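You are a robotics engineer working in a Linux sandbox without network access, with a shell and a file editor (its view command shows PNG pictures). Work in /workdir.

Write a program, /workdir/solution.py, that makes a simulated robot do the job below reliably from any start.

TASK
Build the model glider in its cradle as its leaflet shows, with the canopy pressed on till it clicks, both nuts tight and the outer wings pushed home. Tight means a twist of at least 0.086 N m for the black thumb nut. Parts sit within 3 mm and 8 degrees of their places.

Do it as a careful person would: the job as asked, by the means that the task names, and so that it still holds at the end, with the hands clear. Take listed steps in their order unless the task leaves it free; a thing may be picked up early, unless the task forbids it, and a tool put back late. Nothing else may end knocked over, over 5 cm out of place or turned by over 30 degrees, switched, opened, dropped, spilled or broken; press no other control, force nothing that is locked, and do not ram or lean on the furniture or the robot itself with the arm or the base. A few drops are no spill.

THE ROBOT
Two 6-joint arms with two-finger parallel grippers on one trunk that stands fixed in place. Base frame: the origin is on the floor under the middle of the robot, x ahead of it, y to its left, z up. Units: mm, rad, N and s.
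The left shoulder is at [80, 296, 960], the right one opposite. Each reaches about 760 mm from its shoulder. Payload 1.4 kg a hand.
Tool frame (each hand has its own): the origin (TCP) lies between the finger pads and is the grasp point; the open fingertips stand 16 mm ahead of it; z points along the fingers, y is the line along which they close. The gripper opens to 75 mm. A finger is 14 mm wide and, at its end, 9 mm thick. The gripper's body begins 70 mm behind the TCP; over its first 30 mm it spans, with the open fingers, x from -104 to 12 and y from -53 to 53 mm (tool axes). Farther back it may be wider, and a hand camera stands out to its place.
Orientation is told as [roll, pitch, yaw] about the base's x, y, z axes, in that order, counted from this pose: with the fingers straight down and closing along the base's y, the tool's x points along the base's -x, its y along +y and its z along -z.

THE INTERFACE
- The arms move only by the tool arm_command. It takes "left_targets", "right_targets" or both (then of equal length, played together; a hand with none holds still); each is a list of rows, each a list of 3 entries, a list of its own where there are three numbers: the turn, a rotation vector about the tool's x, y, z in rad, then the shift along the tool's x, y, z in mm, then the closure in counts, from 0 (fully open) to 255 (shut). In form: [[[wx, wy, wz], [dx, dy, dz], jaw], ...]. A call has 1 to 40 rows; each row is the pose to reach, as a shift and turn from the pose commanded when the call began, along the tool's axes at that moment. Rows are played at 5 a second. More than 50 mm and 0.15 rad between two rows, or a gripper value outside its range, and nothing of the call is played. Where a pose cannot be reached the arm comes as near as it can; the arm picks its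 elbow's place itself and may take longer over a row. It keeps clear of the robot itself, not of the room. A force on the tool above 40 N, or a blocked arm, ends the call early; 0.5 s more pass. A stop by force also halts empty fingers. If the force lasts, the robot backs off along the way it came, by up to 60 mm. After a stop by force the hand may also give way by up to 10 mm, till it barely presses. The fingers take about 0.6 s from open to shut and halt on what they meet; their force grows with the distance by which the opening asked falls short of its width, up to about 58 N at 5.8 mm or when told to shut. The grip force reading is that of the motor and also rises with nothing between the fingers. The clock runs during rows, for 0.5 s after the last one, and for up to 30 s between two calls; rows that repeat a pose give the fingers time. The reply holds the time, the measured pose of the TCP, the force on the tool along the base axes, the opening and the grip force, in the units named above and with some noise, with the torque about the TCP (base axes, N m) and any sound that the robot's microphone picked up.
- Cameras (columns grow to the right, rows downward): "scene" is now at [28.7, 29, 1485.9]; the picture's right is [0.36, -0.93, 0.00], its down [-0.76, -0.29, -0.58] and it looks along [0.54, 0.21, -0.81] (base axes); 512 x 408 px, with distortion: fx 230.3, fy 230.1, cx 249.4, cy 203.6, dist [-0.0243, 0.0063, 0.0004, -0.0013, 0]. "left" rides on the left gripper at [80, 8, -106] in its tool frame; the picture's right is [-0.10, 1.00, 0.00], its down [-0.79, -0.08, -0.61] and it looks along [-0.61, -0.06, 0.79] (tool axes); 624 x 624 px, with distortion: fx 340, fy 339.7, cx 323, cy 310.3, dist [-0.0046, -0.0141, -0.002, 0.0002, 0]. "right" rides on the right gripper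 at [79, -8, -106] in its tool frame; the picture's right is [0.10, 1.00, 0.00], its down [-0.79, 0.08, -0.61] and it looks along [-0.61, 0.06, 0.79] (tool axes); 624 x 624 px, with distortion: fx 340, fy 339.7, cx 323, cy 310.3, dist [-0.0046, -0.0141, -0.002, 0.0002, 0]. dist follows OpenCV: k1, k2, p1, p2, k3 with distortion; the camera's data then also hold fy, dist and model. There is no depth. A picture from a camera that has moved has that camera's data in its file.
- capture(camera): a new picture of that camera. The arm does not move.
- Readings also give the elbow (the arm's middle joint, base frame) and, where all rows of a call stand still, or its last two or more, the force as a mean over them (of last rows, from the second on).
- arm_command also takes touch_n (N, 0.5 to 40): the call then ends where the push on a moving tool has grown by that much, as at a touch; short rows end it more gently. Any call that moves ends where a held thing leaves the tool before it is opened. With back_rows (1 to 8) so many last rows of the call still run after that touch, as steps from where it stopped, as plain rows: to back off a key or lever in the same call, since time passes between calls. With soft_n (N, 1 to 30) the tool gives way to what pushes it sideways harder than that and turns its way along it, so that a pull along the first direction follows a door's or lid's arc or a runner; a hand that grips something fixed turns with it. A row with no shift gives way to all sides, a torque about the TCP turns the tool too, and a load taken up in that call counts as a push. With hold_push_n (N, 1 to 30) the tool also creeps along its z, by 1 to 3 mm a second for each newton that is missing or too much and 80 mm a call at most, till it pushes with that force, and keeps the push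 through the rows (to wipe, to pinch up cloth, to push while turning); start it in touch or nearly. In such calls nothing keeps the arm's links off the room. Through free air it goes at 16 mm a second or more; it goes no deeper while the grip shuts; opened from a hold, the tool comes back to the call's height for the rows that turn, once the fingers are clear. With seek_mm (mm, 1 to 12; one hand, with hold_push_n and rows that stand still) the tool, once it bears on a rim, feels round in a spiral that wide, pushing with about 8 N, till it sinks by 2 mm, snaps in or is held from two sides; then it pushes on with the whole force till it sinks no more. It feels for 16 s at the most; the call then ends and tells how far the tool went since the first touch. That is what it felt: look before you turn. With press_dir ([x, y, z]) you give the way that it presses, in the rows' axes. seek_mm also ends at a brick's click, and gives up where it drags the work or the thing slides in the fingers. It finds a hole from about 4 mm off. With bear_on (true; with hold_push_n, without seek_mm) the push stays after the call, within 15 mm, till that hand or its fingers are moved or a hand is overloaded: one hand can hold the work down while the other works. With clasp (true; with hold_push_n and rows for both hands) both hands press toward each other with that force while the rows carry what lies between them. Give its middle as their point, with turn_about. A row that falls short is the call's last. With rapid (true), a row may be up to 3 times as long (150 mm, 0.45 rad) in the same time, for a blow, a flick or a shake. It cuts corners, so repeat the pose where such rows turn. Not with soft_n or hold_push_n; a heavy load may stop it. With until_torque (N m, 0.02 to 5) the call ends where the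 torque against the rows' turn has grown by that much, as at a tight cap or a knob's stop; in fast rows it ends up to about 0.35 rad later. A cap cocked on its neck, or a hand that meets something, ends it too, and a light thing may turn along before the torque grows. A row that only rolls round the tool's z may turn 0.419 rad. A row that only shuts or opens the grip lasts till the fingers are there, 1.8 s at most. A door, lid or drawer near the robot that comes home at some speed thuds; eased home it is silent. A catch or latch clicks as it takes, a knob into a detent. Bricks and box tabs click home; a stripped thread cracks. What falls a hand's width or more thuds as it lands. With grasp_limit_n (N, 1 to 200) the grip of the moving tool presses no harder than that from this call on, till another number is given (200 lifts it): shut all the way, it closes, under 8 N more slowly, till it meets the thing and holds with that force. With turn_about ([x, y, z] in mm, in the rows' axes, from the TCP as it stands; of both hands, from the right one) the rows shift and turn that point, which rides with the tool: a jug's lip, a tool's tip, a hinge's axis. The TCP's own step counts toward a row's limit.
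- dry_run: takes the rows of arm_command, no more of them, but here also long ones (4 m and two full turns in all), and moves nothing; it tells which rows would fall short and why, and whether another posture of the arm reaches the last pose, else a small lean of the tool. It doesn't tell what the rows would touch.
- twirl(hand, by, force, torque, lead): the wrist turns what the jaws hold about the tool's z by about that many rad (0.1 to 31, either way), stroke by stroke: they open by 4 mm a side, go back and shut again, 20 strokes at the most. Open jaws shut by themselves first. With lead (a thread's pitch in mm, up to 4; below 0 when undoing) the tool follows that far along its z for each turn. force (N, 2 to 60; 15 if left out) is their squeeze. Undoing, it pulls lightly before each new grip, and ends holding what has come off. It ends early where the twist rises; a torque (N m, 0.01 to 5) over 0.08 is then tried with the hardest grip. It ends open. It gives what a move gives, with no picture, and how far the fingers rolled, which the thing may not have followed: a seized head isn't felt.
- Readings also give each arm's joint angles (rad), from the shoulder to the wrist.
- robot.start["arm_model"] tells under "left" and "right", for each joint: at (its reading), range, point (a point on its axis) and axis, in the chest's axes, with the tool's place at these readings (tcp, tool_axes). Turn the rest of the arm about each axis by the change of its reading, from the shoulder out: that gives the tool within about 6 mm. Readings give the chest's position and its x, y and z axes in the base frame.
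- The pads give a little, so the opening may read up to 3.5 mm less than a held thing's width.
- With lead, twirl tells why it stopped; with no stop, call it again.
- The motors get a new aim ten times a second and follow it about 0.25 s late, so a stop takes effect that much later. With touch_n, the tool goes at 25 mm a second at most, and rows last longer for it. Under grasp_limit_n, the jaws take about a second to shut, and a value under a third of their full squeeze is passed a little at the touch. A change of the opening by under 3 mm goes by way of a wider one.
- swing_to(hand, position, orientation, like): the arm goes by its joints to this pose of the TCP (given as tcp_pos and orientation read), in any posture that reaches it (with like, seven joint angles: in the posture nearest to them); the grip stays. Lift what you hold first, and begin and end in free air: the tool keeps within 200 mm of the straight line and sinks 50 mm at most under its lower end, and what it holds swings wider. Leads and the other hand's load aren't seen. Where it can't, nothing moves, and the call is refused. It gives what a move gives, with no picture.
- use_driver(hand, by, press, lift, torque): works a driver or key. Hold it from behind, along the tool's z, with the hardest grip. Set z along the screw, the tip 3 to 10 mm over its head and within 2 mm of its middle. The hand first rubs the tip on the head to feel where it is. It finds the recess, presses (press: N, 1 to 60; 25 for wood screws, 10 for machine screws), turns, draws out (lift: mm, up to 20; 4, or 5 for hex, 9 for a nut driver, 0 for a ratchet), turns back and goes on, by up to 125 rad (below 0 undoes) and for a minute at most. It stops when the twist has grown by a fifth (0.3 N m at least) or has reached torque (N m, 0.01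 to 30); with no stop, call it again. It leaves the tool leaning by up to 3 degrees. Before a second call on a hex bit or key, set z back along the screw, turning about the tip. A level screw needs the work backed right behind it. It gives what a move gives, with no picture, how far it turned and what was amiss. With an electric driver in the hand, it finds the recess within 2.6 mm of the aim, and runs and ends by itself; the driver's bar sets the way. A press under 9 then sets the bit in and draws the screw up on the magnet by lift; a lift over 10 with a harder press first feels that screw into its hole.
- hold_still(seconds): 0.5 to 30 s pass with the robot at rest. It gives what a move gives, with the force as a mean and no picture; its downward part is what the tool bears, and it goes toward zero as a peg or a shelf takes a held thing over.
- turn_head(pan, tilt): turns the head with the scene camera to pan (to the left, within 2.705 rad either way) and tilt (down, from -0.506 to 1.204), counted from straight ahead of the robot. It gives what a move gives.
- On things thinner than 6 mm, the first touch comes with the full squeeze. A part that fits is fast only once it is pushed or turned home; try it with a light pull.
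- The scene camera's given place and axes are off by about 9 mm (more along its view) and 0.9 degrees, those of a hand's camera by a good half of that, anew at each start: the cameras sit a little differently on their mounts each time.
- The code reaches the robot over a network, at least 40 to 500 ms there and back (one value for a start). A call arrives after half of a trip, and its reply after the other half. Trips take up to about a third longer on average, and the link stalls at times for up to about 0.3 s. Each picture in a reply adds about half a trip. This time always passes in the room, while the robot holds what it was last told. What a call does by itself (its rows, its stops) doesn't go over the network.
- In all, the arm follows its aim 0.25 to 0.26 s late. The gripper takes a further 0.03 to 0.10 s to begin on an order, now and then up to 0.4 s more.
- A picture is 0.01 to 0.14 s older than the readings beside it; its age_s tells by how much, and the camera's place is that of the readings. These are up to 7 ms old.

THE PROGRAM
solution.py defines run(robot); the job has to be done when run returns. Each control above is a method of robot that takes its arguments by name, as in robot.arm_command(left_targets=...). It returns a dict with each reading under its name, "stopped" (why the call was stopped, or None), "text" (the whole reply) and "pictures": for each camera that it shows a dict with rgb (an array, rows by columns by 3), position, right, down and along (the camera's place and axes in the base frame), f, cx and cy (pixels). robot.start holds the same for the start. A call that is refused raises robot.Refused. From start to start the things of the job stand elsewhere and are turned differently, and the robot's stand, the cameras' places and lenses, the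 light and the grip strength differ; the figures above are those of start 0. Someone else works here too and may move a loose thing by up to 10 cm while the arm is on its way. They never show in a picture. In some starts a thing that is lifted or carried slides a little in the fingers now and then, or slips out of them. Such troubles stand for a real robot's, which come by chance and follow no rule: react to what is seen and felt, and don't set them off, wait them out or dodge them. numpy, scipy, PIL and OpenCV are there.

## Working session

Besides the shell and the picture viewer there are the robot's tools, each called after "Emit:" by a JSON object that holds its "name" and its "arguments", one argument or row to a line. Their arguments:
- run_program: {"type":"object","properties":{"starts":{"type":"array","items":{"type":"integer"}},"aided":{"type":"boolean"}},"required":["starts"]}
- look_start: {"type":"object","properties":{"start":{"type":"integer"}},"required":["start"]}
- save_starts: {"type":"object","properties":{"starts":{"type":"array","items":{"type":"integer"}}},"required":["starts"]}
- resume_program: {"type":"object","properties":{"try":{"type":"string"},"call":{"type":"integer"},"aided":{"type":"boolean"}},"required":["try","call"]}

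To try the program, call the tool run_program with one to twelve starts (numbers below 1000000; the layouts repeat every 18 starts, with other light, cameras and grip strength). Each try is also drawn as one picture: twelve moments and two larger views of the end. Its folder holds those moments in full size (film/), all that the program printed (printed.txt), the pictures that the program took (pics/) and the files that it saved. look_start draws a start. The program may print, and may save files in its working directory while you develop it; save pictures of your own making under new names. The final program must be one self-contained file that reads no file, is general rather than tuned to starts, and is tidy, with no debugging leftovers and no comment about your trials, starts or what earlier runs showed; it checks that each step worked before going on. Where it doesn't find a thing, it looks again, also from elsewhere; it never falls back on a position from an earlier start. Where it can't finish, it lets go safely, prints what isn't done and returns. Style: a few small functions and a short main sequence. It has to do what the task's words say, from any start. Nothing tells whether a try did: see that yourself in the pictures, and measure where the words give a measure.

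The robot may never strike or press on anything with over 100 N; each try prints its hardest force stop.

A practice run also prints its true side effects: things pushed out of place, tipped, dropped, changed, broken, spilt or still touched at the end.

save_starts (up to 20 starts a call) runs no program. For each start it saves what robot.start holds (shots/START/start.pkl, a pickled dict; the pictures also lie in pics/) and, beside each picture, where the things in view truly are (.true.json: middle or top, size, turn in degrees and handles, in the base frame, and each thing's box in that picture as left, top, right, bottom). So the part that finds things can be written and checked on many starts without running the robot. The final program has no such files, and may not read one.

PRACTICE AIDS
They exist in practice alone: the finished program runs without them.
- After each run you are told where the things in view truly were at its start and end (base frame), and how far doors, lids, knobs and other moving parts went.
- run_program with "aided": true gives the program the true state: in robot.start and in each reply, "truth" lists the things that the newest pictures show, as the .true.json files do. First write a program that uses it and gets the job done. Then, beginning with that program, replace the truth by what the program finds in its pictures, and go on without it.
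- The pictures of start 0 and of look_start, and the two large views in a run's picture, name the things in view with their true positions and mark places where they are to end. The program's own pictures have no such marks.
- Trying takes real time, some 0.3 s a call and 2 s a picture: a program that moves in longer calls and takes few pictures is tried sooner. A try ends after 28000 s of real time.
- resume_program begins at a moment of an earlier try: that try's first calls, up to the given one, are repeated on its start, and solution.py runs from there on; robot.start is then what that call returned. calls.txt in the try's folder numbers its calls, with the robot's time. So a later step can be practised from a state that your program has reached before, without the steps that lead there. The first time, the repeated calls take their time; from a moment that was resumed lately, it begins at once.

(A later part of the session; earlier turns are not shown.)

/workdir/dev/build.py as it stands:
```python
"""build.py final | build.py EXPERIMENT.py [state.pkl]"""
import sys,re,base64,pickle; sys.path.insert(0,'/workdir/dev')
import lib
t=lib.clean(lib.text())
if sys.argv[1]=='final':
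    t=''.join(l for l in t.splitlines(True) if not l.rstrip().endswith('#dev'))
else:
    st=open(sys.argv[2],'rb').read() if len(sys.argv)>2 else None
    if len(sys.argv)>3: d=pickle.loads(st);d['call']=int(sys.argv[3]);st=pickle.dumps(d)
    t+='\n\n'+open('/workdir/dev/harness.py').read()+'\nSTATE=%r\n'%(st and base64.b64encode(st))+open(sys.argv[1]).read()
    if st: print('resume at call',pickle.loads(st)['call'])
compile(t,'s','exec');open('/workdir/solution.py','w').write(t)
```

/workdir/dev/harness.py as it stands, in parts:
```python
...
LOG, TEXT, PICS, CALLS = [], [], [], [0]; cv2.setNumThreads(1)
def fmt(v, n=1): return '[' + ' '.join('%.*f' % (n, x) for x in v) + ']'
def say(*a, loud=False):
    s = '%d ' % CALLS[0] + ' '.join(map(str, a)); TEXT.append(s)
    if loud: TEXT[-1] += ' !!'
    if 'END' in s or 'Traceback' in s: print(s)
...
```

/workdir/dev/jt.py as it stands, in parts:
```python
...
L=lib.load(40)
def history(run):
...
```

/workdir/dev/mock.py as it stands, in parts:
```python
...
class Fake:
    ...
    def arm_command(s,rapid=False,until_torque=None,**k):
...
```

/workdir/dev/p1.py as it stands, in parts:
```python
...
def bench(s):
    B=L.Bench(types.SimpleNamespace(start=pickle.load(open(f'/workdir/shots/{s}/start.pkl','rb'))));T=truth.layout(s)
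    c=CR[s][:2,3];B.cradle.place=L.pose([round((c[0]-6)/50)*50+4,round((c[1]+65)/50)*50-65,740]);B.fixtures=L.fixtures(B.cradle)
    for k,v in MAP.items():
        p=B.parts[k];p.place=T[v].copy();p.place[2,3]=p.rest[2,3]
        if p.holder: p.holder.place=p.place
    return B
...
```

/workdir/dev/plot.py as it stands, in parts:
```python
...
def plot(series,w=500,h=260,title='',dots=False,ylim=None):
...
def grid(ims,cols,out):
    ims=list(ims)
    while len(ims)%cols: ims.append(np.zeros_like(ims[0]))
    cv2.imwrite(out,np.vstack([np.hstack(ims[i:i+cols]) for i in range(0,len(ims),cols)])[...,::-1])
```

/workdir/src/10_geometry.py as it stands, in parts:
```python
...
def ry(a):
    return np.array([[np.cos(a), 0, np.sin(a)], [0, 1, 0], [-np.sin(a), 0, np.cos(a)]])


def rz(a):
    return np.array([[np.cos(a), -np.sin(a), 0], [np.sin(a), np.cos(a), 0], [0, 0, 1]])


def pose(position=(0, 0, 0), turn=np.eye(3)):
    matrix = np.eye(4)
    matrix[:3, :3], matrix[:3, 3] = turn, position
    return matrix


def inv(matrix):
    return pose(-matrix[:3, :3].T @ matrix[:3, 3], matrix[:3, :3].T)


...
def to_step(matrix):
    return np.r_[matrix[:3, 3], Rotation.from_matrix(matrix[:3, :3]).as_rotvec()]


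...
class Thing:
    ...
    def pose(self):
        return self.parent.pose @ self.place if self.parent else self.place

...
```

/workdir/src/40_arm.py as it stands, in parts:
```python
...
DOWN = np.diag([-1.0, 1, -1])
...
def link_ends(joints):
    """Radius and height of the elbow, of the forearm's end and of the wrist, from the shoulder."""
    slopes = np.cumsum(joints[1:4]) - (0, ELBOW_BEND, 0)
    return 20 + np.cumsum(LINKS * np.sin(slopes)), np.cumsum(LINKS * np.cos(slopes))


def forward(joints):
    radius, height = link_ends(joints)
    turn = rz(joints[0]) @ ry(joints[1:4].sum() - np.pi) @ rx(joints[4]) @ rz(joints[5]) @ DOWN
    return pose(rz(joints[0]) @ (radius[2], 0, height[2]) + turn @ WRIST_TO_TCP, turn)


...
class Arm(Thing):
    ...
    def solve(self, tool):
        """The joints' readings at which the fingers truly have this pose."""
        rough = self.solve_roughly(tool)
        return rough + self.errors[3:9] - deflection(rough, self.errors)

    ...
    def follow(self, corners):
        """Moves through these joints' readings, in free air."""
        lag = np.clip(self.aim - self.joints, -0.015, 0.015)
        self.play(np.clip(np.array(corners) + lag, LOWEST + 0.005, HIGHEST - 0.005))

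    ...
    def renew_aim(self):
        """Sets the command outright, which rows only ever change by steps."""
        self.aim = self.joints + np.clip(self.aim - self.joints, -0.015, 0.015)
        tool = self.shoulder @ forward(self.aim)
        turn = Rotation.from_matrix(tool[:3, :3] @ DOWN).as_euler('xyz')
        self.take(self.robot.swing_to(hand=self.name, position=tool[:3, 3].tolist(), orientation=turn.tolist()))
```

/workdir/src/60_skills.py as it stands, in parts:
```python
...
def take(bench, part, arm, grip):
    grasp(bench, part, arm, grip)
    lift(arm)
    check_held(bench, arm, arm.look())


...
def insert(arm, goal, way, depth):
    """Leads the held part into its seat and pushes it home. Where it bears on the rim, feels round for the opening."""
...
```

```bash
cd /workdir && cut -c1-170 runs/019_start5/notes.txt | uniq -f1 | head -80
```

```text
8 hold mean [1.44 1.30 -0.81 4.18 2.85 -4.37] std [0.09 0.06 0.01 0.09 0.00 0.74] dstd [0.04 0.03 0.00 0.07 0.00 0.56] !!
8     [1.6 1.5 1.5 1.5 1.3 1.3]
8     [1.4 1.4 1.3 1.3 1.2 1.2]
8     [-0.8 -0.8 -0.8 -0.8 -0.8 -0.8]
33 still1 mean [1.09 1.05 -0.77 4.38 1.82 -2.71] std [0.12 0.09 0.04 0.00 1.00 0.00] dstd [0.02 0.02 0.02 0.00 0.28 0.00] !!
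33     [1.3 1.3 1.3 1.2 1.2 1.2 1.2 1.2 1.2 1.2 1.1 1.1 1.1 1.0 1.0 1.0 1.0 1.0 1.0 0.9 0.9 0.9 0.9 0.9 0.9]
33     [1.2 1.1 1.1 1.2 1.2 1.2 1.2 1.1 1.1 1.1 1.1 1.1 1.1 1.0 1.0 1.0 1.0 1.0 1.0 0.9 0.9 0.9 0.9 0.9 0.9]
33     [-0.8 -0.9 -0.9 -0.8 -0.8 -0.8 -0.8 -0.8 -0.8 -0.8 -0.8 -0.8 -0.8 -0.8 -0.8 -0.8 -0.8 -0.8 -0.8 -0.7 -0.7 -0.7 -0.7 -0.7 -0.7]
37 hold mean [0.83 0.88 -0.73 4.38 0.86 -2.70] std [0.05 0.03 0.01 0.00 0.00 0.00] dstd [0.04 0.02 0.01 0.00 0.00 0.00] !!
37     [0.9 0.8 0.8 0.8]
37     [0.9 0.9 0.9 0.9]
37     [-0.7 -0.7 -0.7 -0.7]
52 still8 mean [0.52 0.77 -0.56 4.46 0.86 -2.04] std [0.17 0.05 0.11 0.06 0.00 0.47] dstd [0.04 0.03 0.03 0.02 0.00 0.18] !!
52     [0.8 0.8 0.7 0.7 0.7 0.7 0.5 0.5 0.4 0.4 0.4 0.4 0.4 0.4 0.4]
52     [0.9 0.8 0.8 0.8 0.8 0.8 0.8 0.8 0.8 0.8 0.8 0.7 0.7 0.7 0.7]
52     [-0.7 -0.7 -0.7 -0.7 -0.6 -0.6 -0.5 -0.5 -0.5 -0.5 -0.5 -0.5 -0.5 -0.5 -0.5]
67 touch mean [0.28 0.69 -0.36 4.50 0.86 -1.71] std [0.04 0.04 0.01 0.00 0.00 0.00] dstd [0.02 0.02 0.00 0.00 0.00 0.00] !!
67     [0.4 0.4 0.4 0.3 0.3 0.3 0.3 0.3 0.3 0.3 0.2 0.2 0.2 0.2 0.2]
67     [0.7 0.7 0.7 0.7 0.7 0.7 0.7 0.7 0.7 0.7 0.6 0.6 0.6 0.6 0.6]
67     [-0.4 -0.4 -0.4 -0.4 -0.4 -0.4 -0.4 -0.4 -0.4 -0.4 -0.4 -0.4 -0.4 -0.4 -0.4]
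82 rapid mean [0.25 0.63 -0.30 4.50 0.86 -1.71] std [0.01 0.00 0.05 0.00 0.00 0.00] dstd [0.00 0.00 0.02 0.00 0.00 0.00] !!
82     [0.2 0.2 0.2 0.2 0.2 0.2 0.3 0.3 0.3 0.3 0.3 0.3 0.3 0.3 0.3]
82     [0.6 0.6 0.6 0.6 0.6 0.6 0.6 0.6 0.6 0.6 0.6 0.6 0.6 0.6 0.6]
82     [-0.4 -0.4 -0.4 -0.4 -0.4 -0.4 -0.3 -0.3 -0.3 -0.3 -0.3 -0.3 -0.3 -0.3 -0.3]
94 torque mean [-0.26 0.08 -0.51 4.64 -0.30 -0.55] std [0.41 0.33 0.29 0.12 1.28 0.98] dstd [0.22 0.13 0.11 0.05 0.73 0.40] !!
94     [0.1 0.1 0.1 0.1 0.1 0.3 -0.7 -0.7 -0.7 -0.7 -0.7 -0.6]
94     [0.4 0.5 0.5 0.5 0.5 -0.1 -0.1 -0.1 -0.1 -0.1 -0.4 -0.3]
94     [-0.1 -0.2 -0.2 -0.2 -0.2 -0.3 -0.7 -0.7 -0.7 -0.7 -0.9 -0.9]
102 other mean [-0.56 -0.29 -0.72 4.74 -1.13 0.28] std [0.05 0.01 0.04 0.00 0.00 0.00] dstd [0.02 0.01 0.03 0.00 0.00 0.00] !!
102     [-0.6 -0.6 -0.6 -0.6 -0.5 -0.5 -0.5 -0.5]
102     [-0.3 -0.3 -0.3 -0.3 -0.3 -0.3 -0.3 -0.3]
102     [-0.8 -0.8 -0.8 -0.8 -0.8 -0.7 -0.7 -0.7]
114 soft mean [-0.39 -0.33 -0.60 4.74 -1.13 0.28] std [0.07 0.02 0.05 0.00 0.00 0.00] dstd [0.03 0.01 0.03 0.00 0.00 0.00] !!
114     [-0.5 -0.5 -0.4 -0.4 -0.4 -0.4 -0.4 -0.4 -0.4 -0.3 -0.3 -0.3]
114     [-0.3 -0.3 -0.3 -0.3 -0.3 -0.3 -0.3 -0.3 -0.3 -0.4 -0.4 -0.4]
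114     [-0.7 -0.7 -0.7 -0.6 -0.6 -0.6 -0.6 -0.6 -0.6 -0.6 -0.6 -0.5]
126 swing mean [-0.22 -0.38 -0.47 4.74 -0.13 0.28] std [0.05 0.01 0.04 0.00 1.00 0.00] dstd [0.02 0.01 0.02 0.00 0.41 0.00] !!
126     [-0.3 -0.3 -0.3 -0.3 -0.2 -0.2 -0.2 -0.2 -0.2 -0.2 -0.2 -0.2]
126     [-0.4 -0.4 -0.4 -0.4 -0.4 -0.4 -0.4 -0.4 -0.4 -0.4 -0.4 -0.4]
126     [-0.5 -0.5 -0.5 -0.5 -0.5 -0.5 -0.5 -0.5 -0.5 -0.4 -0.4 -0.4]
141 updown mean [-0.20 -0.19 -1.89 3.26 -3.33 -0.37] std [0.42 0.45 0.61 0.77 1.87 1.12] dstd [0.40 0.51 0.48 0.54 1.41 1.20] !!
141     [-0.1 -0.3 -0.3 0.3 -0.2 -0.1 -1.0 -0.4 -0.1 0.1 -0.4 0.3 0.6 -0.7 -0.8]
141     [0.7 -0.8 0.7 -0.3 -0.7 -0.5 0.1 -0.3 -0.6 -0.4 0.2 0.0 -0.4 -0.4 -0.2]
141     [-1.2 -2.2 -1.4 -1.3 -0.9 -1.6 -2.4 -2.8 -2.2 -1.9 -2.5 -1.6 -1.5 -1.8 -3.2]
156 updown+ mean [-0.24 -0.39 -1.94 2.64 -4.33 -0.57] std [0.58 0.23 0.71 0.11 1.91 0.88] dstd [0.51 0.22 0.63 0.12 1.62 0.99] !!
156     [-0.4 0.7 0.7 -0.0 0.2 -1.2 -0.9 -0.6 -0.9 0.3 -0.3 -1.1 -0.2 0.1 0.0]
156     [-0.1 -0.1 -0.5 -0.6 -0.3 -0.3 -0.9 -0.5 -0.6 -0.6 -0.2 -0.5 -0.2 -0.0 -0.4]
156     [-1.3 -1.1 -0.8 -2.0 -1.6 -3.5 -3.0 -1.9 -2.2 -1.1 -2.4 -2.5 -1.8 -1.8 -2.0]
168 updownT mean [-0.10 -0.39 -1.91 2.65 -4.88 -0.45] std [0.34 0.34 0.58 0.09 1.09 0.72] dstd [0.39 0.38 0.77 0.09 1.04 0.70] !!
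168     [-0.3 0.5 -0.0 -0.8 -0.1 0.0 0.1 0.1 -0.4 0.4 -0.3 -0.4]
168     [-0.3 -0.8 -0.4 0.2 -0.5 -0.7 -0.0 -0.1 -0.5 -0.6 -0.0 -0.9]
168     [-1.8 -1.7 -1.6 -2.5 -1.3 -2.2 -2.3 -0.7 -2.9 -1.4 -2.0 -2.4]
168 END t=137 cpu=3 !!
```

```bash
cd /workdir && cat > dev/x6.py <<'E'
def experiment(bench):
    R = bench.robot; arm = bench.arms[0]; arm.renew_aim()
    arm.follow([arm.solve(pose((400, 150, 930), rz(-0.3) @ ry(-0.1) @ DOWN))])
    Z = [[0, 0, 0], [0, 0, 0], 0]
    tool = arm.shoulder @ forward(arm.aim); turn = Rotation.from_matrix(tool[:3, :3] @ DOWN).as_euler('xyz')
    def sw(z): return R.swing_to(hand='left', position=(tool @ pose((0, 0, -z)))[:3, 3].tolist(), orientation=turn.tolist())
    def at(rep):
        arm.take(rep); return to_step(inv(tool) @ arm.shoulder @ forward(arm.joints))[:3]
    def rows(zs, **k): return R.arm_command(left_targets=[[[0, 0, 0], [0, 0, float(z)], 0] for z in zs], **k)
    def series(tag, n, f):
        P = []; t0 = LOG[-1]['rep']['time']
        for k in range(n):
            try: P.append(f(k))
            except R.Refused as e: say(tag, 'refused', str(e)[:200]); return
        P = np.array(P); say(tag, 'mean', fmt(P.mean(0), 2), 'std', fmt(P.std(0), 2), 'dstd', fmt(np.diff(P, axis=0).std(0) / 1.414, 2), 't %.1f' % ((LOG[-1]['rep']['time'] - t0) / n), loud=True)
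        for c in range(P.shape[1]): say('   ', fmt(P[:, c]))
    series('swing', 12, lambda k: (sw(10), at(sw(0)))[1])
    for step in (1, 0.3, 0.08, 0.02):
        sw(10); sw(0); series('step %.2f' % step, 14, lambda k: at(rows([step])))
    for step in (0.08, 0.02):
        sw(10); sw(0); series('40 x %.2f' % step, 6, lambda k: at(rows(step * np.arange(1, 41))))
    def creep(k, n, f):
        sw(15); a = at(sw(5)); b = at(rows([0] * n, hold_push_n=f)); c = at(rows([0])); return np.r_[b - a, (c - b)[2]]
    series('creep 2x2', 10, lambda k: creep(k, 2, 2))
    series('creep 4x4', 6, lambda k: creep(k, 4, 4))
    def plain(k):
        sw(15); a = at(sw(5)); return at(rows([7])) - a
    series('plain', 10, plain)
E
python3 dev/build.py dev/x6.py
```

```text
(no output)
```

Emit:
{"name": "run_program", "arguments": {
  "starts": [5],
  "aided": true
}}

```text
start 5: the program ran to its end; ended at 287 s after 200 calls; force stops 0; side effects: none; picture: runs/020_start5/film.png
truly, at the start (base frame, mm): white fuselage middle [490.0, -227.0, 783.0], turned -96.0 degrees; brass nose weight middle [348.0, 143.0, 752.0], turned 5.0 degrees; yellow flight battery middle [425.0, 400.0, 752.0], turned 14.0 degrees; white wing centre middle [454.0, -93.0, 763.0], turned -56.0 degrees; orange tailplane middle [527.0, -45.0, 761.0], turned -56.0 degrees; grey motor pod middle [481.0, 202.0, 769.0], turned -57.0 degrees; blue fin middle [571.0, 156.0, 782.0], turned -92.0 degrees; red outer wing middle [301.0, -63.0, 763.0], turned -94.0 degrees; green outer wing middle [376.0, 262.0, 763.0], turned -87.0 degrees; blue canopy middle [557.0, 455.0, 751.0], turned 113.0 degrees; black thumb nut middle [589.0, 389.0, 745.0], turned 4.0 degrees; black thumb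 nut middle [513.0, 348.0, 745.0], turned -96.0 degrees; red wing's holder middle [302.0, -51.0, 749.0], turned -94.0 degrees; green wing's holder middle [377.0, 250.0, 749.0], turned -87.0 degrees; tailplane holder middle [492.0, -68.0, 749.0], turned -56.0 degrees; fin holder middle [564.0, 197.0, 750.0], turned -92.0 degrees
truly, at the end (base frame, mm): white fuselage middle [490.0, -227.0, 783.0], turned -96.0 degrees; brass nose weight middle [348.0, 143.0, 752.0], turned 5.0 degrees; yellow flight battery middle [425.0, 400.0, 752.0], turned 14.0 degrees; white wing centre middle [454.0, -93.0, 763.0], turned -56.0 degrees; orange tailplane middle [527.0, -45.0, 761.0], turned -56.0 degrees; grey motor pod middle [481.0, 202.0, 769.0], turned -57.0 degrees; blue fin middle [571.0, 156.0, 782.0], turned -92.0 degrees; red outer wing middle [301.0, -63.0, 763.0], turned -94.0 degrees; green outer wing middle [376.0, 262.0, 763.0], turned -87.0 degrees; blue canopy middle [557.0, 455.0, 751.0], turned 113.0 degrees; black thumb nut middle [589.0, 389.0, 745.0], turned 4.0 degrees; black thumb nut middle [513.0, 348.0, 745.0], turned -96.0 degrees; green wing's holder middle [377.0, 250.0, 749.0], turned -87.0 degrees; red wing's holder middle [302.0, -51.0, 749.0], turned -94.0 degrees; fin holder middle [564.0, 197.0, 750.0], turned -92.0 degrees; tailplane holder middle [492.0, -68.0, 749.0], turned -56.0 degrees
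200 END t=161 cpu=3
```

```bash
cd /workdir && cut -c1-250 runs/020_start5/notes.txt | uniq -f1 | head -80
```

```text
26 swing mean [-1.02 0.18 -3.06] std [0.39 0.49 0.45] dstd [0.32 0.35 0.35] t 1.9 !!
26     [-1.5 -1.4 -1.4 -0.8 -1.1 -0.8 -1.2 -0.5 -1.3 -1.3 -0.9 -0.1]
26     [1.5 0.1 0.3 0.2 -0.2 -0.3 -0.5 -0.4 0.3 0.3 0.5 0.3]
26     [-3.8 -3.5 -3.4 -3.6 -3.0 -2.5 -2.8 -2.3 -3.3 -3.0 -3.2 -2.4]
42 step 1.00 mean [-0.32 0.17 4.82] std [0.36 0.42 4.18] dstd [0.28 0.48 0.35] t 0.9 !!
42     [-0.4 -0.3 0.0 -0.6 -0.0 -0.3 -0.7 0.0 0.3 0.0 -0.2 -0.5 -0.9 -1.0]
42     [-0.6 0.5 0.3 0.3 -0.0 0.2 0.0 1.4 -0.3 0.1 -0.0 0.2 0.3 0.0]
42     [-1.3 -0.2 0.3 1.0 2.3 2.6 3.5 5.4 5.7 7.2 8.2 9.8 11.1 12.0]
58 step 0.30 mean [-0.00 0.05 1.57] std [0.53 0.35 0.89] dstd [0.37 0.26 0.26] t 0.9 !!
58     [-0.4 -0.4 -0.4 -0.4 0.9 1.0 0.5 0.5 -0.0 -0.0 -0.0 -0.9 -0.2 -0.1]
58     [-0.1 0.0 0.0 0.0 1.0 0.7 -0.1 -0.1 -0.2 -0.2 -0.2 -0.1 -0.0 -0.1]
58     [0.3 0.2 0.3 0.3 1.6 1.7 1.7 1.7 2.0 2.0 2.0 2.2 2.9 2.9]
74 step 0.08 mean [0.19 0.05 0.13] std [0.32 0.24 0.63] dstd [0.10 0.14 0.18] t 0.9 !!
74     [-0.3 -0.2 -0.2 -0.2 0.1 0.4 0.5 0.5 0.5 0.5 0.5 0.4 0.2 0.2]
74     [-0.0 -0.1 -0.1 -0.1 -0.0 0.5 0.4 0.4 0.4 -0.0 -0.0 -0.1 -0.3 -0.3]
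74     [-0.9 -0.8 -0.8 -0.8 -0.0 0.5 0.5 0.6 0.6 0.5 0.5 0.5 0.8 0.6]
90 step 0.02 mean [-1.11 0.25 -1.36] std [0.10 0.03 0.09] dstd [0.03 0.02 0.03] t 0.9 !!
90     [-1.3 -1.3 -1.2 -1.1 -1.1 -1.1 -1.1 -1.1 -1.0 -1.0 -1.0 -1.0 -1.0 -0.9]
90     [0.2 0.2 0.2 0.3 0.3 0.3 0.3 0.3 0.3 0.3 0.3 0.3 0.3 0.2]
90     [-1.5 -1.5 -1.5 -1.4 -1.4 -1.4 -1.4 -1.4 -1.3 -1.3 -1.3 -1.3 -1.2 -1.2]
98 40 x 0.08 mean [0.11 -0.09 9.33] std [0.58 0.17 5.49] dstd [0.60 0.20 0.69] t 8.7 !!
98     [-0.3 -0.6 0.6 0.4 -0.4 0.9]
98     [-0.1 -0.1 -0.2 -0.0 -0.3 0.2]
98     [2.0 4.6 7.1 10.6 13.3 18.4]
106 40 x 0.02 mean [-0.04 -0.03 1.73] std [0.42 0.21 1.02] dstd [0.16 0.29 0.31] t 8.7 !!
106     [0.7 0.2 0.0 -0.0 -0.6 -0.5]
106     [-0.2 0.2 0.0 -0.3 0.3 -0.1]
106     [0.1 1.1 1.2 2.4 2.7 3.0]
146 creep 2x2 mean [0.39 0.02 2.96 -0.00] std [0.42 0.47 0.47 0.04] dstd [0.36 0.39 0.50 0.04] t 3.9 !!
146     [0.1 -0.1 0.2 0.4 0.3 1.0 0.5 -0.2 0.4 1.2]
146     [0.4 0.1 0.6 -0.2 -0.1 0.5 -0.1 0.2 -0.0 -1.2]
146     [2.5 2.3 3.0 3.1 2.8 4.1 2.8 2.9 2.8 3.4]
146     [-0.1 -0.0 -0.0 0.1 0.0 0.0 0.0 0.0 0.0 0.0]
170 creep 4x4 mean [-0.19 0.00 9.04 0.09] std [0.73 0.35 0.78 0.18] dstd [0.57 0.32 0.66 0.22] t 4.3 !!
170     [0.8 0.6 -0.8 0.1 -0.9 -0.9]
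170     [-0.0 0.7 0.2 -0.3 -0.2 -0.3]
170     [10.2 9.4 8.3 9.7 8.8 8.0]
170     [0.0 -0.0 -0.0 0.5 -0.0 0.1]
200 plain mean [0.39 0.22 6.10] std [0.54 0.61 0.73] dstd [0.63 0.73 0.76] t 2.8 !!
200     [1.3 0.4 0.0 0.1 -0.3 1.4 -0.1 0.6 -0.1 0.5]
200     [-0.2 1.1 -0.3 0.4 -0.1 -0.1 -0.2 -0.2 1.6 0.2]
200     [6.7 7.3 5.2 5.3 5.7 7.2 5.7 5.7 5.6 6.6]
200 END t=161 cpu=3 !!
```

```bash
cd /workdir
awk '$1>=484 && $1<=545' runs/018_start5/notes.txt | grep -v ' s l\|glide' | sed 's/ T \[[^]]*\]//; s/ dj.* w/ w/' | cut -c1-150; echo; awk '$1>=108 && $1<=122' runs/018_start5/notes.txt | sed 's/ T \[[^]]*\]//; s/ dj.* w/ w/' | cut -c1-150; grep canopy runs/018_start5/notes.txt runs/018_start14/notes.txt | cut -c1-170 | head -12
```

```text
489 settled l z766.4 err [-0.4 0.0 0.3] rot [0.2 0.1 -0.0] lag [-1.2 -0.1 -2.8] F [-1 0 0] w41.7
490 shut 33.6 l z766.3 err [-0.1 0.2 0.3] rot [-0.0 0.3 0.0] lag [-1.5 -0.3 -2.8] F [-0 1 0] w30.2
493 settled l z782.1 err [0.0 0.1 0.8] rot [0.2 0.2 -0.0] lag [0.4 -2.3 6.4] F [-2 1 -1] w30.2
495 FIT tailplane q0.80 at [520.9 -52.8 798.5] [0.9 0.6 33.9] moved [2.1 -0.8 0.2] [0.1 0.3 1.2]
497 FIT tailplane q0.76 at [594.3 64.4 862.9] [0.2 -0.2 -0.6] moved [0.1 0.1 -0.0] [0.0 0.2 0.2]
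497 FIT fuselage q0.46 at [410.6 75.3 766.6] [-1.3 0.1 -1.5] moved [0.5 4.7 -4.1] [-1.4 -0.2 -0.5]
507 settled l z837.0 err [-0.3 -0.8 0.8] rot [-0.1 -0.0 0.1] lag [-1.1 2.1 -3.1] F [4 -1 1] w30.2
508 FIT tailplane q0.74 at [591.6 71.9 826.8] [-1.3 0.5 -1.2] moved [0.1 0.0 0.1] [0.0 0.1 0.2]
508 FIT fuselage q0.50 at [411.8 77.1 768.4] [-1.2 0.4 -1.5] moved [1.3 1.7 1.5] [0.1 0.3 0.0]
515 settled l z826.6 err [-0.3 0.1 1.4] rot [-0.1 -0.1 0.2] lag [1.0 0.2 4.7] F [2 0 -0] w30.2
516 adv 17.4 l z825.7 err [-0.6 0.1 17.4] rot [0.0 -0.1 -0.2] lag [1.3 0.5 3.6] F [2 -1 0] w30.2
517 adv 18.8 l z827.1 err [-0.6 0.0 18.8] rot [-0.1 -0.1 -0.2] lag [1.4 0.9 0.0] F [-5 1 -1] w30.2
518 adv 19.1 l z827.3 err [0.6 0.6 19.1] rot [-0.1 -0.2 -0.2] lag [0.3 0.8 -2.4] F [0 0 1] w30.2
519 adv 17.2 l z825.5 err [-0.1 1.0 17.2] rot [0.2 -0.0 0.3] lag [-0.1 0.3 -2.7] F [-1 -0 0] w30.2
520 adv 15.6 l z823.8 err [0.3 0.6 15.6] rot [0.1 0.1 0.2] lag [-0.9 0.2 -3.2] F [0 0 -0] w30.2
521 adv 12.4 l z820.6 err [-0.3 0.8 12.4] rot [0.1 0.3 -0.2] lag [-1.1 -0.2 -2.1] F [-2 1 -1] w30.2
522 adv 10.2 l z818.5 err [0.0 -1.7 10.3] rot [-0.4 -0.0 -0.4] lag [-1.7 1.8 -2.2] F [-3 1 1] w30.2
523 adv 9.6 l z817.8 err [0.6 -0.1 9.6] rot [-0.4 -0.1 -0.1] lag [-2.8 2.2 -3.8] F [2 -1 0] w30.2
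524 adv 8.8 l z817.0 err [-0.1 0.2 8.8] rot [-0.2 0.1 0.1] lag [-3.2 2.4 -5.2] F [-1 1 2] w30.2
525 adv 7.1 l z815.3 err [0.5 -0.3 7.1] rot [-0.2 -0.2 0.0] lag [-4.3 3.0 -5.7] F [4 -1 2] w30.2
526 shove 4.4 l z812.7 err [3.1 -1.4 4.4] rot [-0.5 -0.7 -0.0] lag [-2.7 0.8 -7.5] F [-4 1 1] w30.4
527 shove 1.5 l z809.8 err [4.4 -2.8 1.5] rot [-0.8 -0.9 -0.1] lag [-1.4 1.2 -7.2] F [2 -0 2] w30.4
528 shove 1.4 l z809.6 err [7.2 -3.6 1.4] rot [-1.0 -1.7 -0.1] lag [-3.0 0.6 -10.0] F [1 -0 4] w30.4
530 open l z810.1  lag [0.5 0.2 -0.4] F [-0 -0 -1] w41.3
537 settled l z823.7 err [-0.0 0.7 -1.4] rot [0.0 0.3 -0.1] lag [-1.4 -1.1 -2.0] F [6 -2 0] w41.3
539 clicked False
540 FIT fuselage q0.45 at [410.0 75.0 768.0] [-1.4 0.5 -1.1] moved [-1.7 -1.6 -0.5] [-0.2 0.1 0.3]
540 FIT tailplane q0.31 at [592.9 72.1 801.6] [-1.6 0.5 -0.1] moved [0.4 0.0 3.6] [-0.2 0.0 1.0]
540 SEATED? tailplane False [-0.0 -0.0 0.0 0.0 -0.0 -0.0] !!
540 STATE tailplane t=793 cpu=152
540 PLAN wing centre left 2.7 [0 45 18 -20 -20 -88]
542 FIT wing centre q0.86 at [448.9 -100.0 755.8] [0.3 0.5 32.7] moved [-2.2 2.9 -2.2] [0.2 0.6 -0.1]

109 FIT canopy q0.71 at [551.9 272.0 779.3] [0.3 -0.8 90.6] moved [0.2 -0.3 -0.4] [0.5 -0.3 0.1]
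110 glide l z797.4 err [-0.0 -0.4 6.1] rot [0.2 -0.1 0.0] lag [0.2 -1.1 -3.9] F [-0 0 1] w32.6
111 glide l z781.8 err [-1.5 -1.6 -1.5] rot [-0.2 0.4 -0.2] lag [0.5 0.5 -2.5] F [-5 -0 0] w32.6
112 glide l z777.1 err [-0.8 0.5 1.8] rot [0.1 0.2 0.0] lag [-0.0 -0.0 -4.5] F [4 1 1] w32.6
113  s l z776.9 err [-0.8 0.9 1.7] rot [0.1 0.1 0.0] lag [-0.5 -0.9 -6.2] F [3 1 4] w32.6
114  s l z776.6 err [-0.8 -0.8 1.3] rot [-0.1 0.1 -0.0] lag [-1.0 -0.1 -7.7] F [2 0 3] w32.6
115  s l z776.5 err [-0.9 -0.7 1.2] rot [-0.1 0.2 -0.1] lag [-1.4 0.6 -9.0] F [-2 -1 3] w32.6
116  s l z776.1 err [-0.7 1.1 0.8] rot [-0.0 0.2 0.1] lag [-1.9 -0.5 -10.0] F [-2 -1 4] w32.6
117  s l z776.2 err [-0.6 -0.5 0.9] rot [-0.0 0.1 -0.1] lag [-2.6 0.0 -11.0] F [1 1 4] w32.6
118  s l z775.8 err [-0.7 0.8 0.5] rot [-0.2 0.1 0.1] lag [-3.2 -0.8 -11.6] F [-3 0 5] w32.6
118 settled l z775.8 err [-0.7 0.8 0.5] rot [-0.2 0.1 0.1] lag [-3.2 -0.8 -11.6] F [-3 0 5] w32.6
119 FIT canopy q0.68 at [550.6 269.3 755.8] [0.1 0.1 89.9] moved [-0.2 -0.4 -0.6] [0.1 -0.2 -0.1]
120 glide l z775.2 err [0.4 -0.3 5.3] rot [-0.1 0.3 -0.2] lag [-3.7 0.4 -17.4] F [-6 -0 6] w32.6
120 TROUBLE canopy the left arm is held up !!
runs/018_start5/notes.txt:30 FIT canopy q0.71 at [561.7 442.7 739.4] [0.0 0.0 -157.0] moved [0.0 0.0 0.0] [0.0 0.0 0.0]
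runs/018_start5/notes.txt:49 STOPOVER canopy left 2.4 [552.7 269.9 740.0 0.0 0.0 1.6] !!
runs/018_start5/notes.txt:51 FIT canopy q0.80 at [559.7 446.3 737.5] [-0.3 0.0 -157.8] moved [-1.9 3.6 -2.5] [-0.0 0.2 -0.8]
runs/018_start5/notes.txt:62 FIT canopy q0.44 at [560.1 445.9 739.4] [0.1 0.1 -157.7] moved [0.4 -0.5 -0.6] [0.1 -0.1 0.1]
runs/018_start5/notes.txt:62 TROUBLE canopy the canopy is not where it was !!
runs/018_start5/notes.txt:77 FIT canopy q0.73 at [563.8 443.1 739.6] [0.1 0.0 -157.1] moved [0.0 0.0 0.0] [0.0 0.0 0.0]
runs/018_start5/notes.txt:77 STOPOVER canopy left 2.3 [552.7 269.9 740.0 0.0 0.0 1.6] !!
runs/018_start5/notes.txt:80 FIT canopy q0.83 at [560.1 444.3 737.2] [-0.4 -0.2 -158.2] moved [-3.6 1.2 -2.8] [-0.2 0.2 -1.0]
runs/018_start5/notes.txt:91 FIT canopy q0.56 at [561.1 444.3 737.5] [-0.2 0.1 -157.9] moved [1.0 0.0 -2.5] [0.1 0.2 0.3]
runs/018_start5/notes.txt:107 FIT canopy q0.69 at [560.8 443.9 781.3] [-0.6 -0.0 -158.0] moved [0.8 0.3 -0.5] [0.0 0.1 -0.2]
runs/018_start5/notes.txt:109 FIT canopy q0.71 at [551.9 272.0 779.3] [0.3 -0.8 90.6] moved [0.2 -0.3 -0.4] [0.5 -0.3 0.1]
runs/018_start5/notes.txt:119 FIT canopy q0.68 at [550.6 269.3 755.8] [0.1 0.1 89.9] moved [-0.2 -0.4 -0.6] [0.1 -0.2 -0.1]
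```

```bash
cd /workdir && export OMP_NUM_THREADS=1 && cat > /tmp/a.py <<'E'
import sys,pickle,numpy as np; sys.path.insert(0,'/workdir/dev')
import jt,plot;L=jt.L
np.set_printoptions(precision=2,suppress=True,linewidth=170)
def load(j):
    (e,f,w),sl=L.link_ends(j)[0],j[1:4].sum();h=w+66*np.sin(sl)*np.cos(j[4])
    return 0.01*np.array([0,1.2*e+f+1.2*h,f+1.2*h-2.2*e,1.2*(h-f),55*np.sin(j[4])*np.cos(sl),0])
ims=[]
ALL={s:jt.history('018_start%d'%s) for s in (14,0,12,5,9)}
for s,H in ALL.items():
  for h in('left','right'):
    S=[x for x in H if x['h']==h and abs(x['F'][2])<2.5 and abs(x['a1']-x['a0']).max()<.15 and len(x['path'])<4]
    if len(S)<150: continue
    o=[]
    for j in range(6):
        T=[x for x in S if abs(x['q1'][j]-x['q0'][j])>(.004,.006,.01,.01,.005,.005)[j]]
        sg=np.array([np.sign(x['q1'][j]-x['q0'][j]) for x in T]);y=np.array([x['a1'][j]-x['q1'][j] for x in T])*1e3
        A=np.c_[np.ones(len(T)),sg];c=np.linalg.lstsq(A,y,rcond=None)[0];o.append('%5.1f±%3.1f(%3.1f)'%(*c,(y-A@c).std()))
    print(s,h[0],len(S),*o)
S=[x for H in ALL.values() for x in H if abs(x['F'][2])<2.5 and abs(x['a1']-x['a0']).max()<.15 and len(x['path'])<4]
for j in range(6):
    ims.append(plot.plot([([np.clip(x['a1'][j]-x['a0'][j],-.05,.05)*1e3 for x in S if x['h']==h],[(x['a1'][j]-x['q1'][j])*1e3 for x in S if x['h']==h]) for h in('left','right')],420,300,'J%d lag vs d aim'%(j+1),True,(-20,20)))
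for j in (1,2,3):
    ims.append(plot.plot([([load(x['q1'])[j] for x in S if g*(x['a1'][j]-x['a0'][j])>.016],[(x['a1'][j]-x['q1'][j])*1e3 for x in S if g*(x['a1'][j]-x['a0'][j])>.016]) for g in(1,-1)],420,300,'J%d lag vs load'%(j+1),True,(-20,20)))
plot.grid(ims,3,'/tmp/m1.png')
E
python3 /tmp/a.py
```

```text
14 l 150  -0.1±0.0(3.0)  -2.7±6.5(3.4)   3.1±0.6(6.9)  -1.1±2.7(5.0)   1.6±1.5(3.2)   1.0±0.9(2.6)
14 r 484   0.6±2.3(3.1)  -1.5±6.6(4.8)  -0.9±1.8(7.1)   0.8±2.9(6.2)  -2.5±2.5(4.9)  -3.4±1.8(4.2)
0 l 320   0.2±0.4(3.2)  -2.1±7.0(4.5)   2.9±2.6(7.2)  -2.9±3.3(6.4)  -0.3±1.6(2.9)   0.4±0.5(2.0)
12 r 179   1.2±0.0(3.0)  -2.9±7.7(4.6)  -3.2±2.9(6.9)  -3.0±5.5(7.1)  -1.1±3.1(2.8)  -0.0±1.0(1.2)
5 l 342   0.7±0.7(2.9)  -2.7±6.7(5.2)   0.7±3.3(9.3)   0.2±3.0(6.2)  -1.0±2.2(3.0)  -0.9±1.2(2.9)
9 l 213  -0.0±0.9(1.7)  -3.4±5.1(7.4)   7.7±0.4(14.1)  -3.0±1.4(9.8)   0.4±2.4(2.7)  -2.7±2.4(2.5)
```

View /tmp/m1.png

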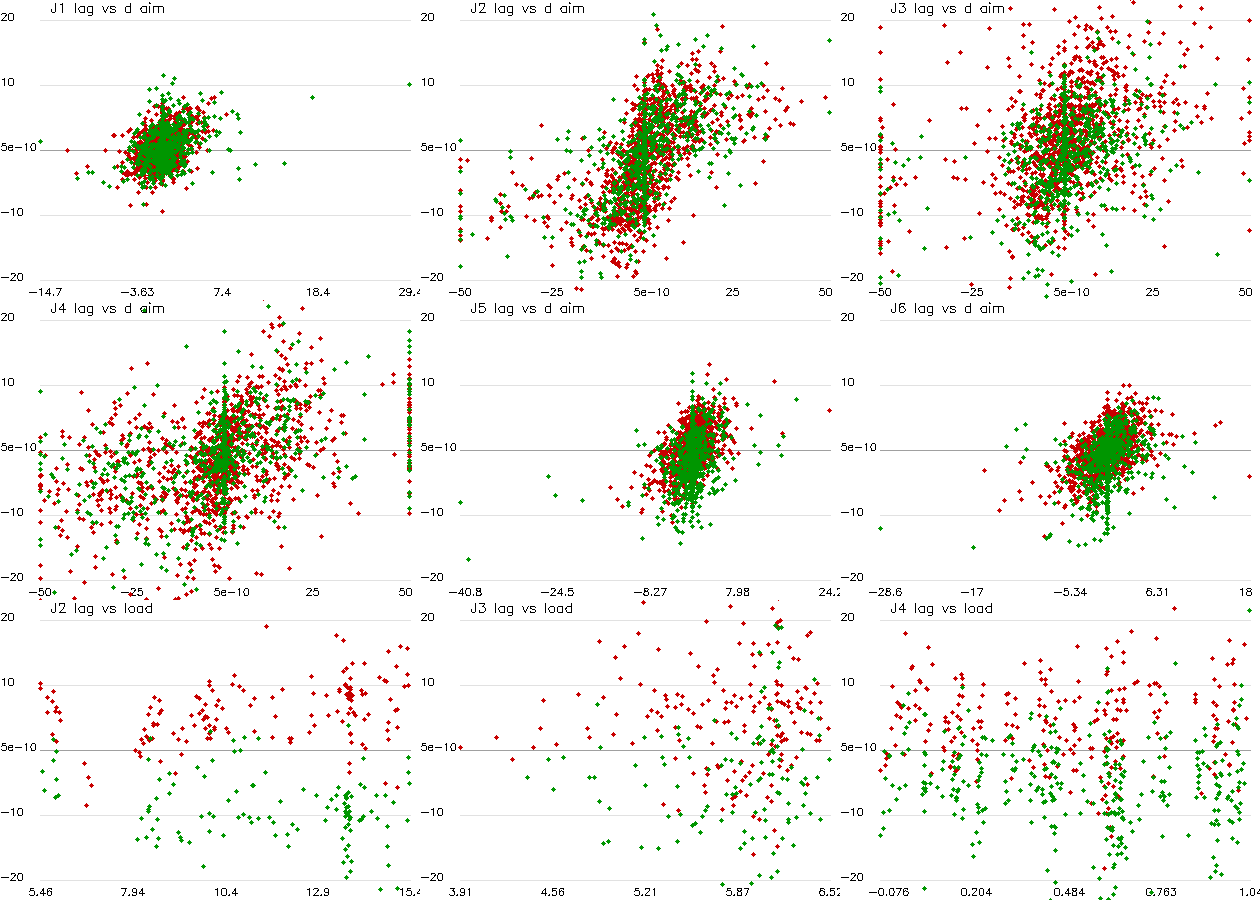

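```bash
cd /workdir && export OMP_NUM_THREADS=1 && sed -n '100,101p' runs/018_start14/calls.txt | cut -c1-300; cat > /tmp/a.py <<'E'
import sys,pickle,numpy as np; sys.path.insert(0,'/workdir/dev')
import jt,plot;L=jt.L
np.set_printoptions(precision=2,suppress=True,linewidth=170)
ims=[]
for s,h in((14,'right'),(0,'left'),(5,'left')):
    H=jt.history('018_start%d'%s)
    S=[x for x in H if x['h']==h and abs(x['F'][2])<2.5 and abs(x['a1']-x['a0']).max()<.15]
    for js in((0,),(4,5)):
        ims.append(plot.plot([([x['n'] for x in S],[(x['a1'][j]-x['q1'][j])*1e3 for x in S]) for j in js],700,260,'%d lag J%s'%(s,js),True,(-15,15)))
plot.grid(ims,2,'/tmp/m1.png')
E
python3 /tmp/a.py
```

```text
100 253.8 s arm_command
101 253.9 s capture
```

View /tmp/m1.png

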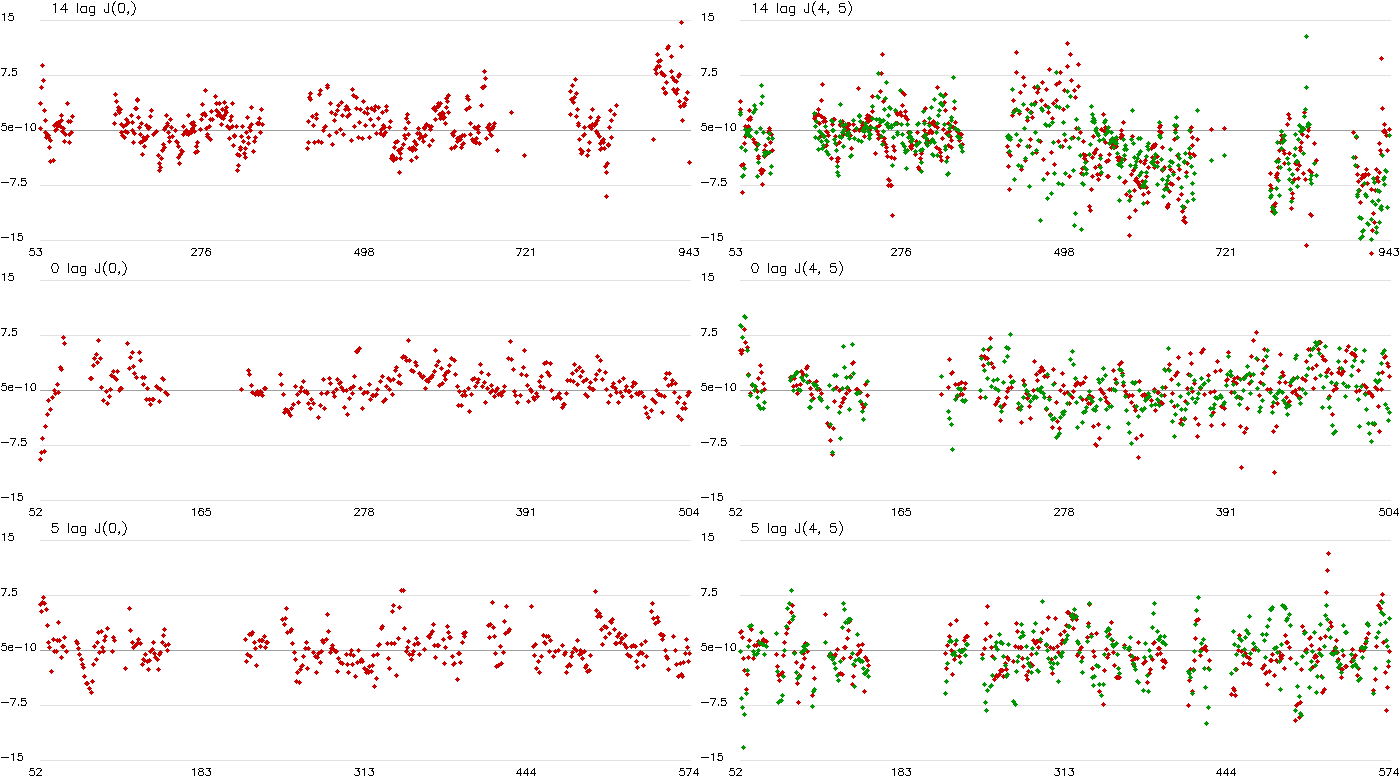

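```bash
cd /workdir && export OMP_NUM_THREADS=1 && cat > /tmp/a.py <<'E'
import sys,pickle,numpy as np; sys.path.insert(0,'/workdir/dev')
import jt;L=jt.L
from scipy.optimize import least_squares
np.set_printoptions(precision=2,suppress=True,linewidth=170)
SEQ=[]
for s in (14,0,12,5,9):
    H=jt.history('018_start%d'%s)
    for h in('left','right'):
        S=[x for x in H if x['h']==h and not(s==14 and h=='right' and x['n']>410)]
        if S: SEQ.append(S)
X=[x for S in SEQ for x in S];first=np.array([i==0 for S in SEQ for i in range(len(S))])
DA=np.array([x['a1']-x['a0'] for x in X])*1e3;LAG=np.array([x['a1']-x['q1'] for x in X])*1e3;LAG0=np.array([x['a0']-x['q0'] for x in X])*1e3
LAST=np.array([x['path'][-1]-(x['path'][-2] if len(x['path'])>1 else x['a0']) for x in X])*1e3
free=np.array([abs(x['F'][2])<2.5 for x in X]);small=np.array([len(x['path'])<4 and abs(x['a1']-x['a0']).max()<.2 for x in X]);ok=free&np.roll(free,1)&small
J=np.array([[ (L.forward(x['q1']+1e-3*e)-L.forward(x['q1']))[:3,3] for e in np.eye(6)] for x in X])
def pred(p):
    g,decay=p[:2];c,b,s=p[2:8],p[8:14],p[14:20];d=np.zeros(6);out=[]
    for i in range(len(X)):
        if first[i]: d=LAG0[i].copy()
        da=DA[i] if small[i] else LAST[i]*3
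        d=b+(d-b)*decay;d=d+(b+c*np.sign(da)-d)*(1-np.exp(-abs(da)/s));out.append(d);d=d+g*(LAG[i]-d)
    return np.array(out)
def cart(P): return np.einsum('nj,njk->nk',LAG-P,J)[ok]
print('now',cart(LAG0).std(0),np.median(abs(cart(LAG0)),0)*1.48)
p0=np.r_[.5,.9,[3,7,4,3,3,2],np.zeros(6),np.ones(6)*15]
def res(p): P=pred(p);return np.r_[cart(P).ravel(),((LAG-P)[ok]*.05).ravel(),(p-p0)*np.r_[0,0,np.ones(12)*.3,np.ones(6)*.03]]
r=least_squares(res,p0,loss='soft_l1',max_nfev=12);p=r.x;print(p[:2],p[2:8],p[8:14],p[14:]);C=cart(pred(p));print(C.std(0),np.median(abs(C),0)*1.48)
for g in(.3,.5,.7,1):
  for dec in(1,.85):
    C=cart(pred(np.r_[g,dec,[4,8,4,4,3,2],0,-2,0,0,0,0,np.ones(6)*12]));print(g,dec,C.std(0),np.median(abs(C),0)*1.48)
E
python3 /tmp/a.py
```

```text
now [1.05 0.77 2.17] [0.89 0.72 1.68]
[1.06 0.83] [2.29 8.36 7.69 6.92 5.13 4.13] [ 0.24 -2.22  1.56 -1.54 -0.42 -0.96] [13.   14.19 25.81 32.06 20.12 11.54]
[0.93 0.7  1.39] [0.83 0.65 1.16]
0.3 1 [1.12 0.77 1.56] [0.93 0.66 1.35]
0.3 0.85 [1.13 0.78 1.57] [0.96 0.7  1.33]
0.5 1 [1.06 0.74 1.49] [0.9  0.65 1.28]
0.5 0.85 [1.07 0.74 1.49] [0.91 0.65 1.28]
0.7 1 [1.03 0.73 1.46] [0.9  0.65 1.21]
0.7 0.85 [1.03 0.72 1.45] [0.9  0.63 1.22]
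1 1 [1.02 0.75 1.48] [0.87 0.67 1.23]
1 0.85 [1.01 0.72 1.44] [0.87 0.65 1.19]
```

```bash
cd /workdir && export OMP_NUM_THREADS=1 && grep -h 'FIT fin' runs/018_start0/notes.txt | cut -c1-120 | head -12; python3 dev/fits.py 390 018_0:20-262:fin; python3 - <<'E'
import cv2
im=cv2.imread('/tmp/m1.png');print(im.shape);cv2.imwrite('/tmp/m1.png',im[:1170])
E
```

```text
30 FIT fin q0.56 at [655.7 213.4 759.9] [-0.0 0.0 -131.5] moved [0.0 0.0 0.0] [0.0 0.0 0.0]
33 FIT fin q0.57 at [659.0 200.1 759.9] [0.0 0.0 12.8] moved [0.0 0.0 0.0] [0.0 0.0 0.0]
35 FIT fin q0.49 at [649.2 200.4 759.0] [0.1 -0.1 24.3] moved [0.0 0.0 0.0] [0.0 0.0 0.0]
38 FIT fin q0.60 at [654.0 210.2 760.3] [0.1 0.1 16.6] moved [0.0 0.0 0.0] [0.0 0.0 0.0]
41 FIT fin q0.66 at [665.1 204.2 760.0] [-0.1 0.0 13.9] moved [0.0 0.0 0.0] [0.0 0.0 0.0]
196 FIT fin q0.72 at [656.9 204.0 759.9] [0.3 0.0 13.9] moved [-8.1 -0.3 -0.1] [0.3 0.1 -0.0]
201 FIT fin q0.44 at [656.0 202.6 760.0] [0.1 -0.0 13.8] moved [-0.9 -1.5 -0.0] [0.1 0.0 -0.0]
216 FIT fin q0.71 at [660.6 200.2 759.9] [-0.0 0.0 13.1] moved [0.0 0.0 0.0] [0.0 0.0 0.0]
218 FIT fin q0.84 at [652.1 202.2 758.8] [0.2 0.0 13.9] moved [-8.5 2.1 -1.2] [0.2 0.0 0.8]
229 FIT fin q0.76 at [649.6 201.6 760.0] [0.0 -0.0 14.0] moved [-2.5 -0.6 -0.0] [0.0 -0.0 0.1]
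243 FIT fin q0.71 at [649.8 200.8 802.0] [-0.2 -0.3 14.0] moved [0.3 0.2 0.4] [-0.1 -0.4 -0.2]
245 FIT fin q0.71 at [641.1 280.6 810.4] [-0.1 -0.0 13.3] moved [-0.1 -0.0 0.0] [-0.1 0.1 -0.1]
(1568, 1568, 3)
```

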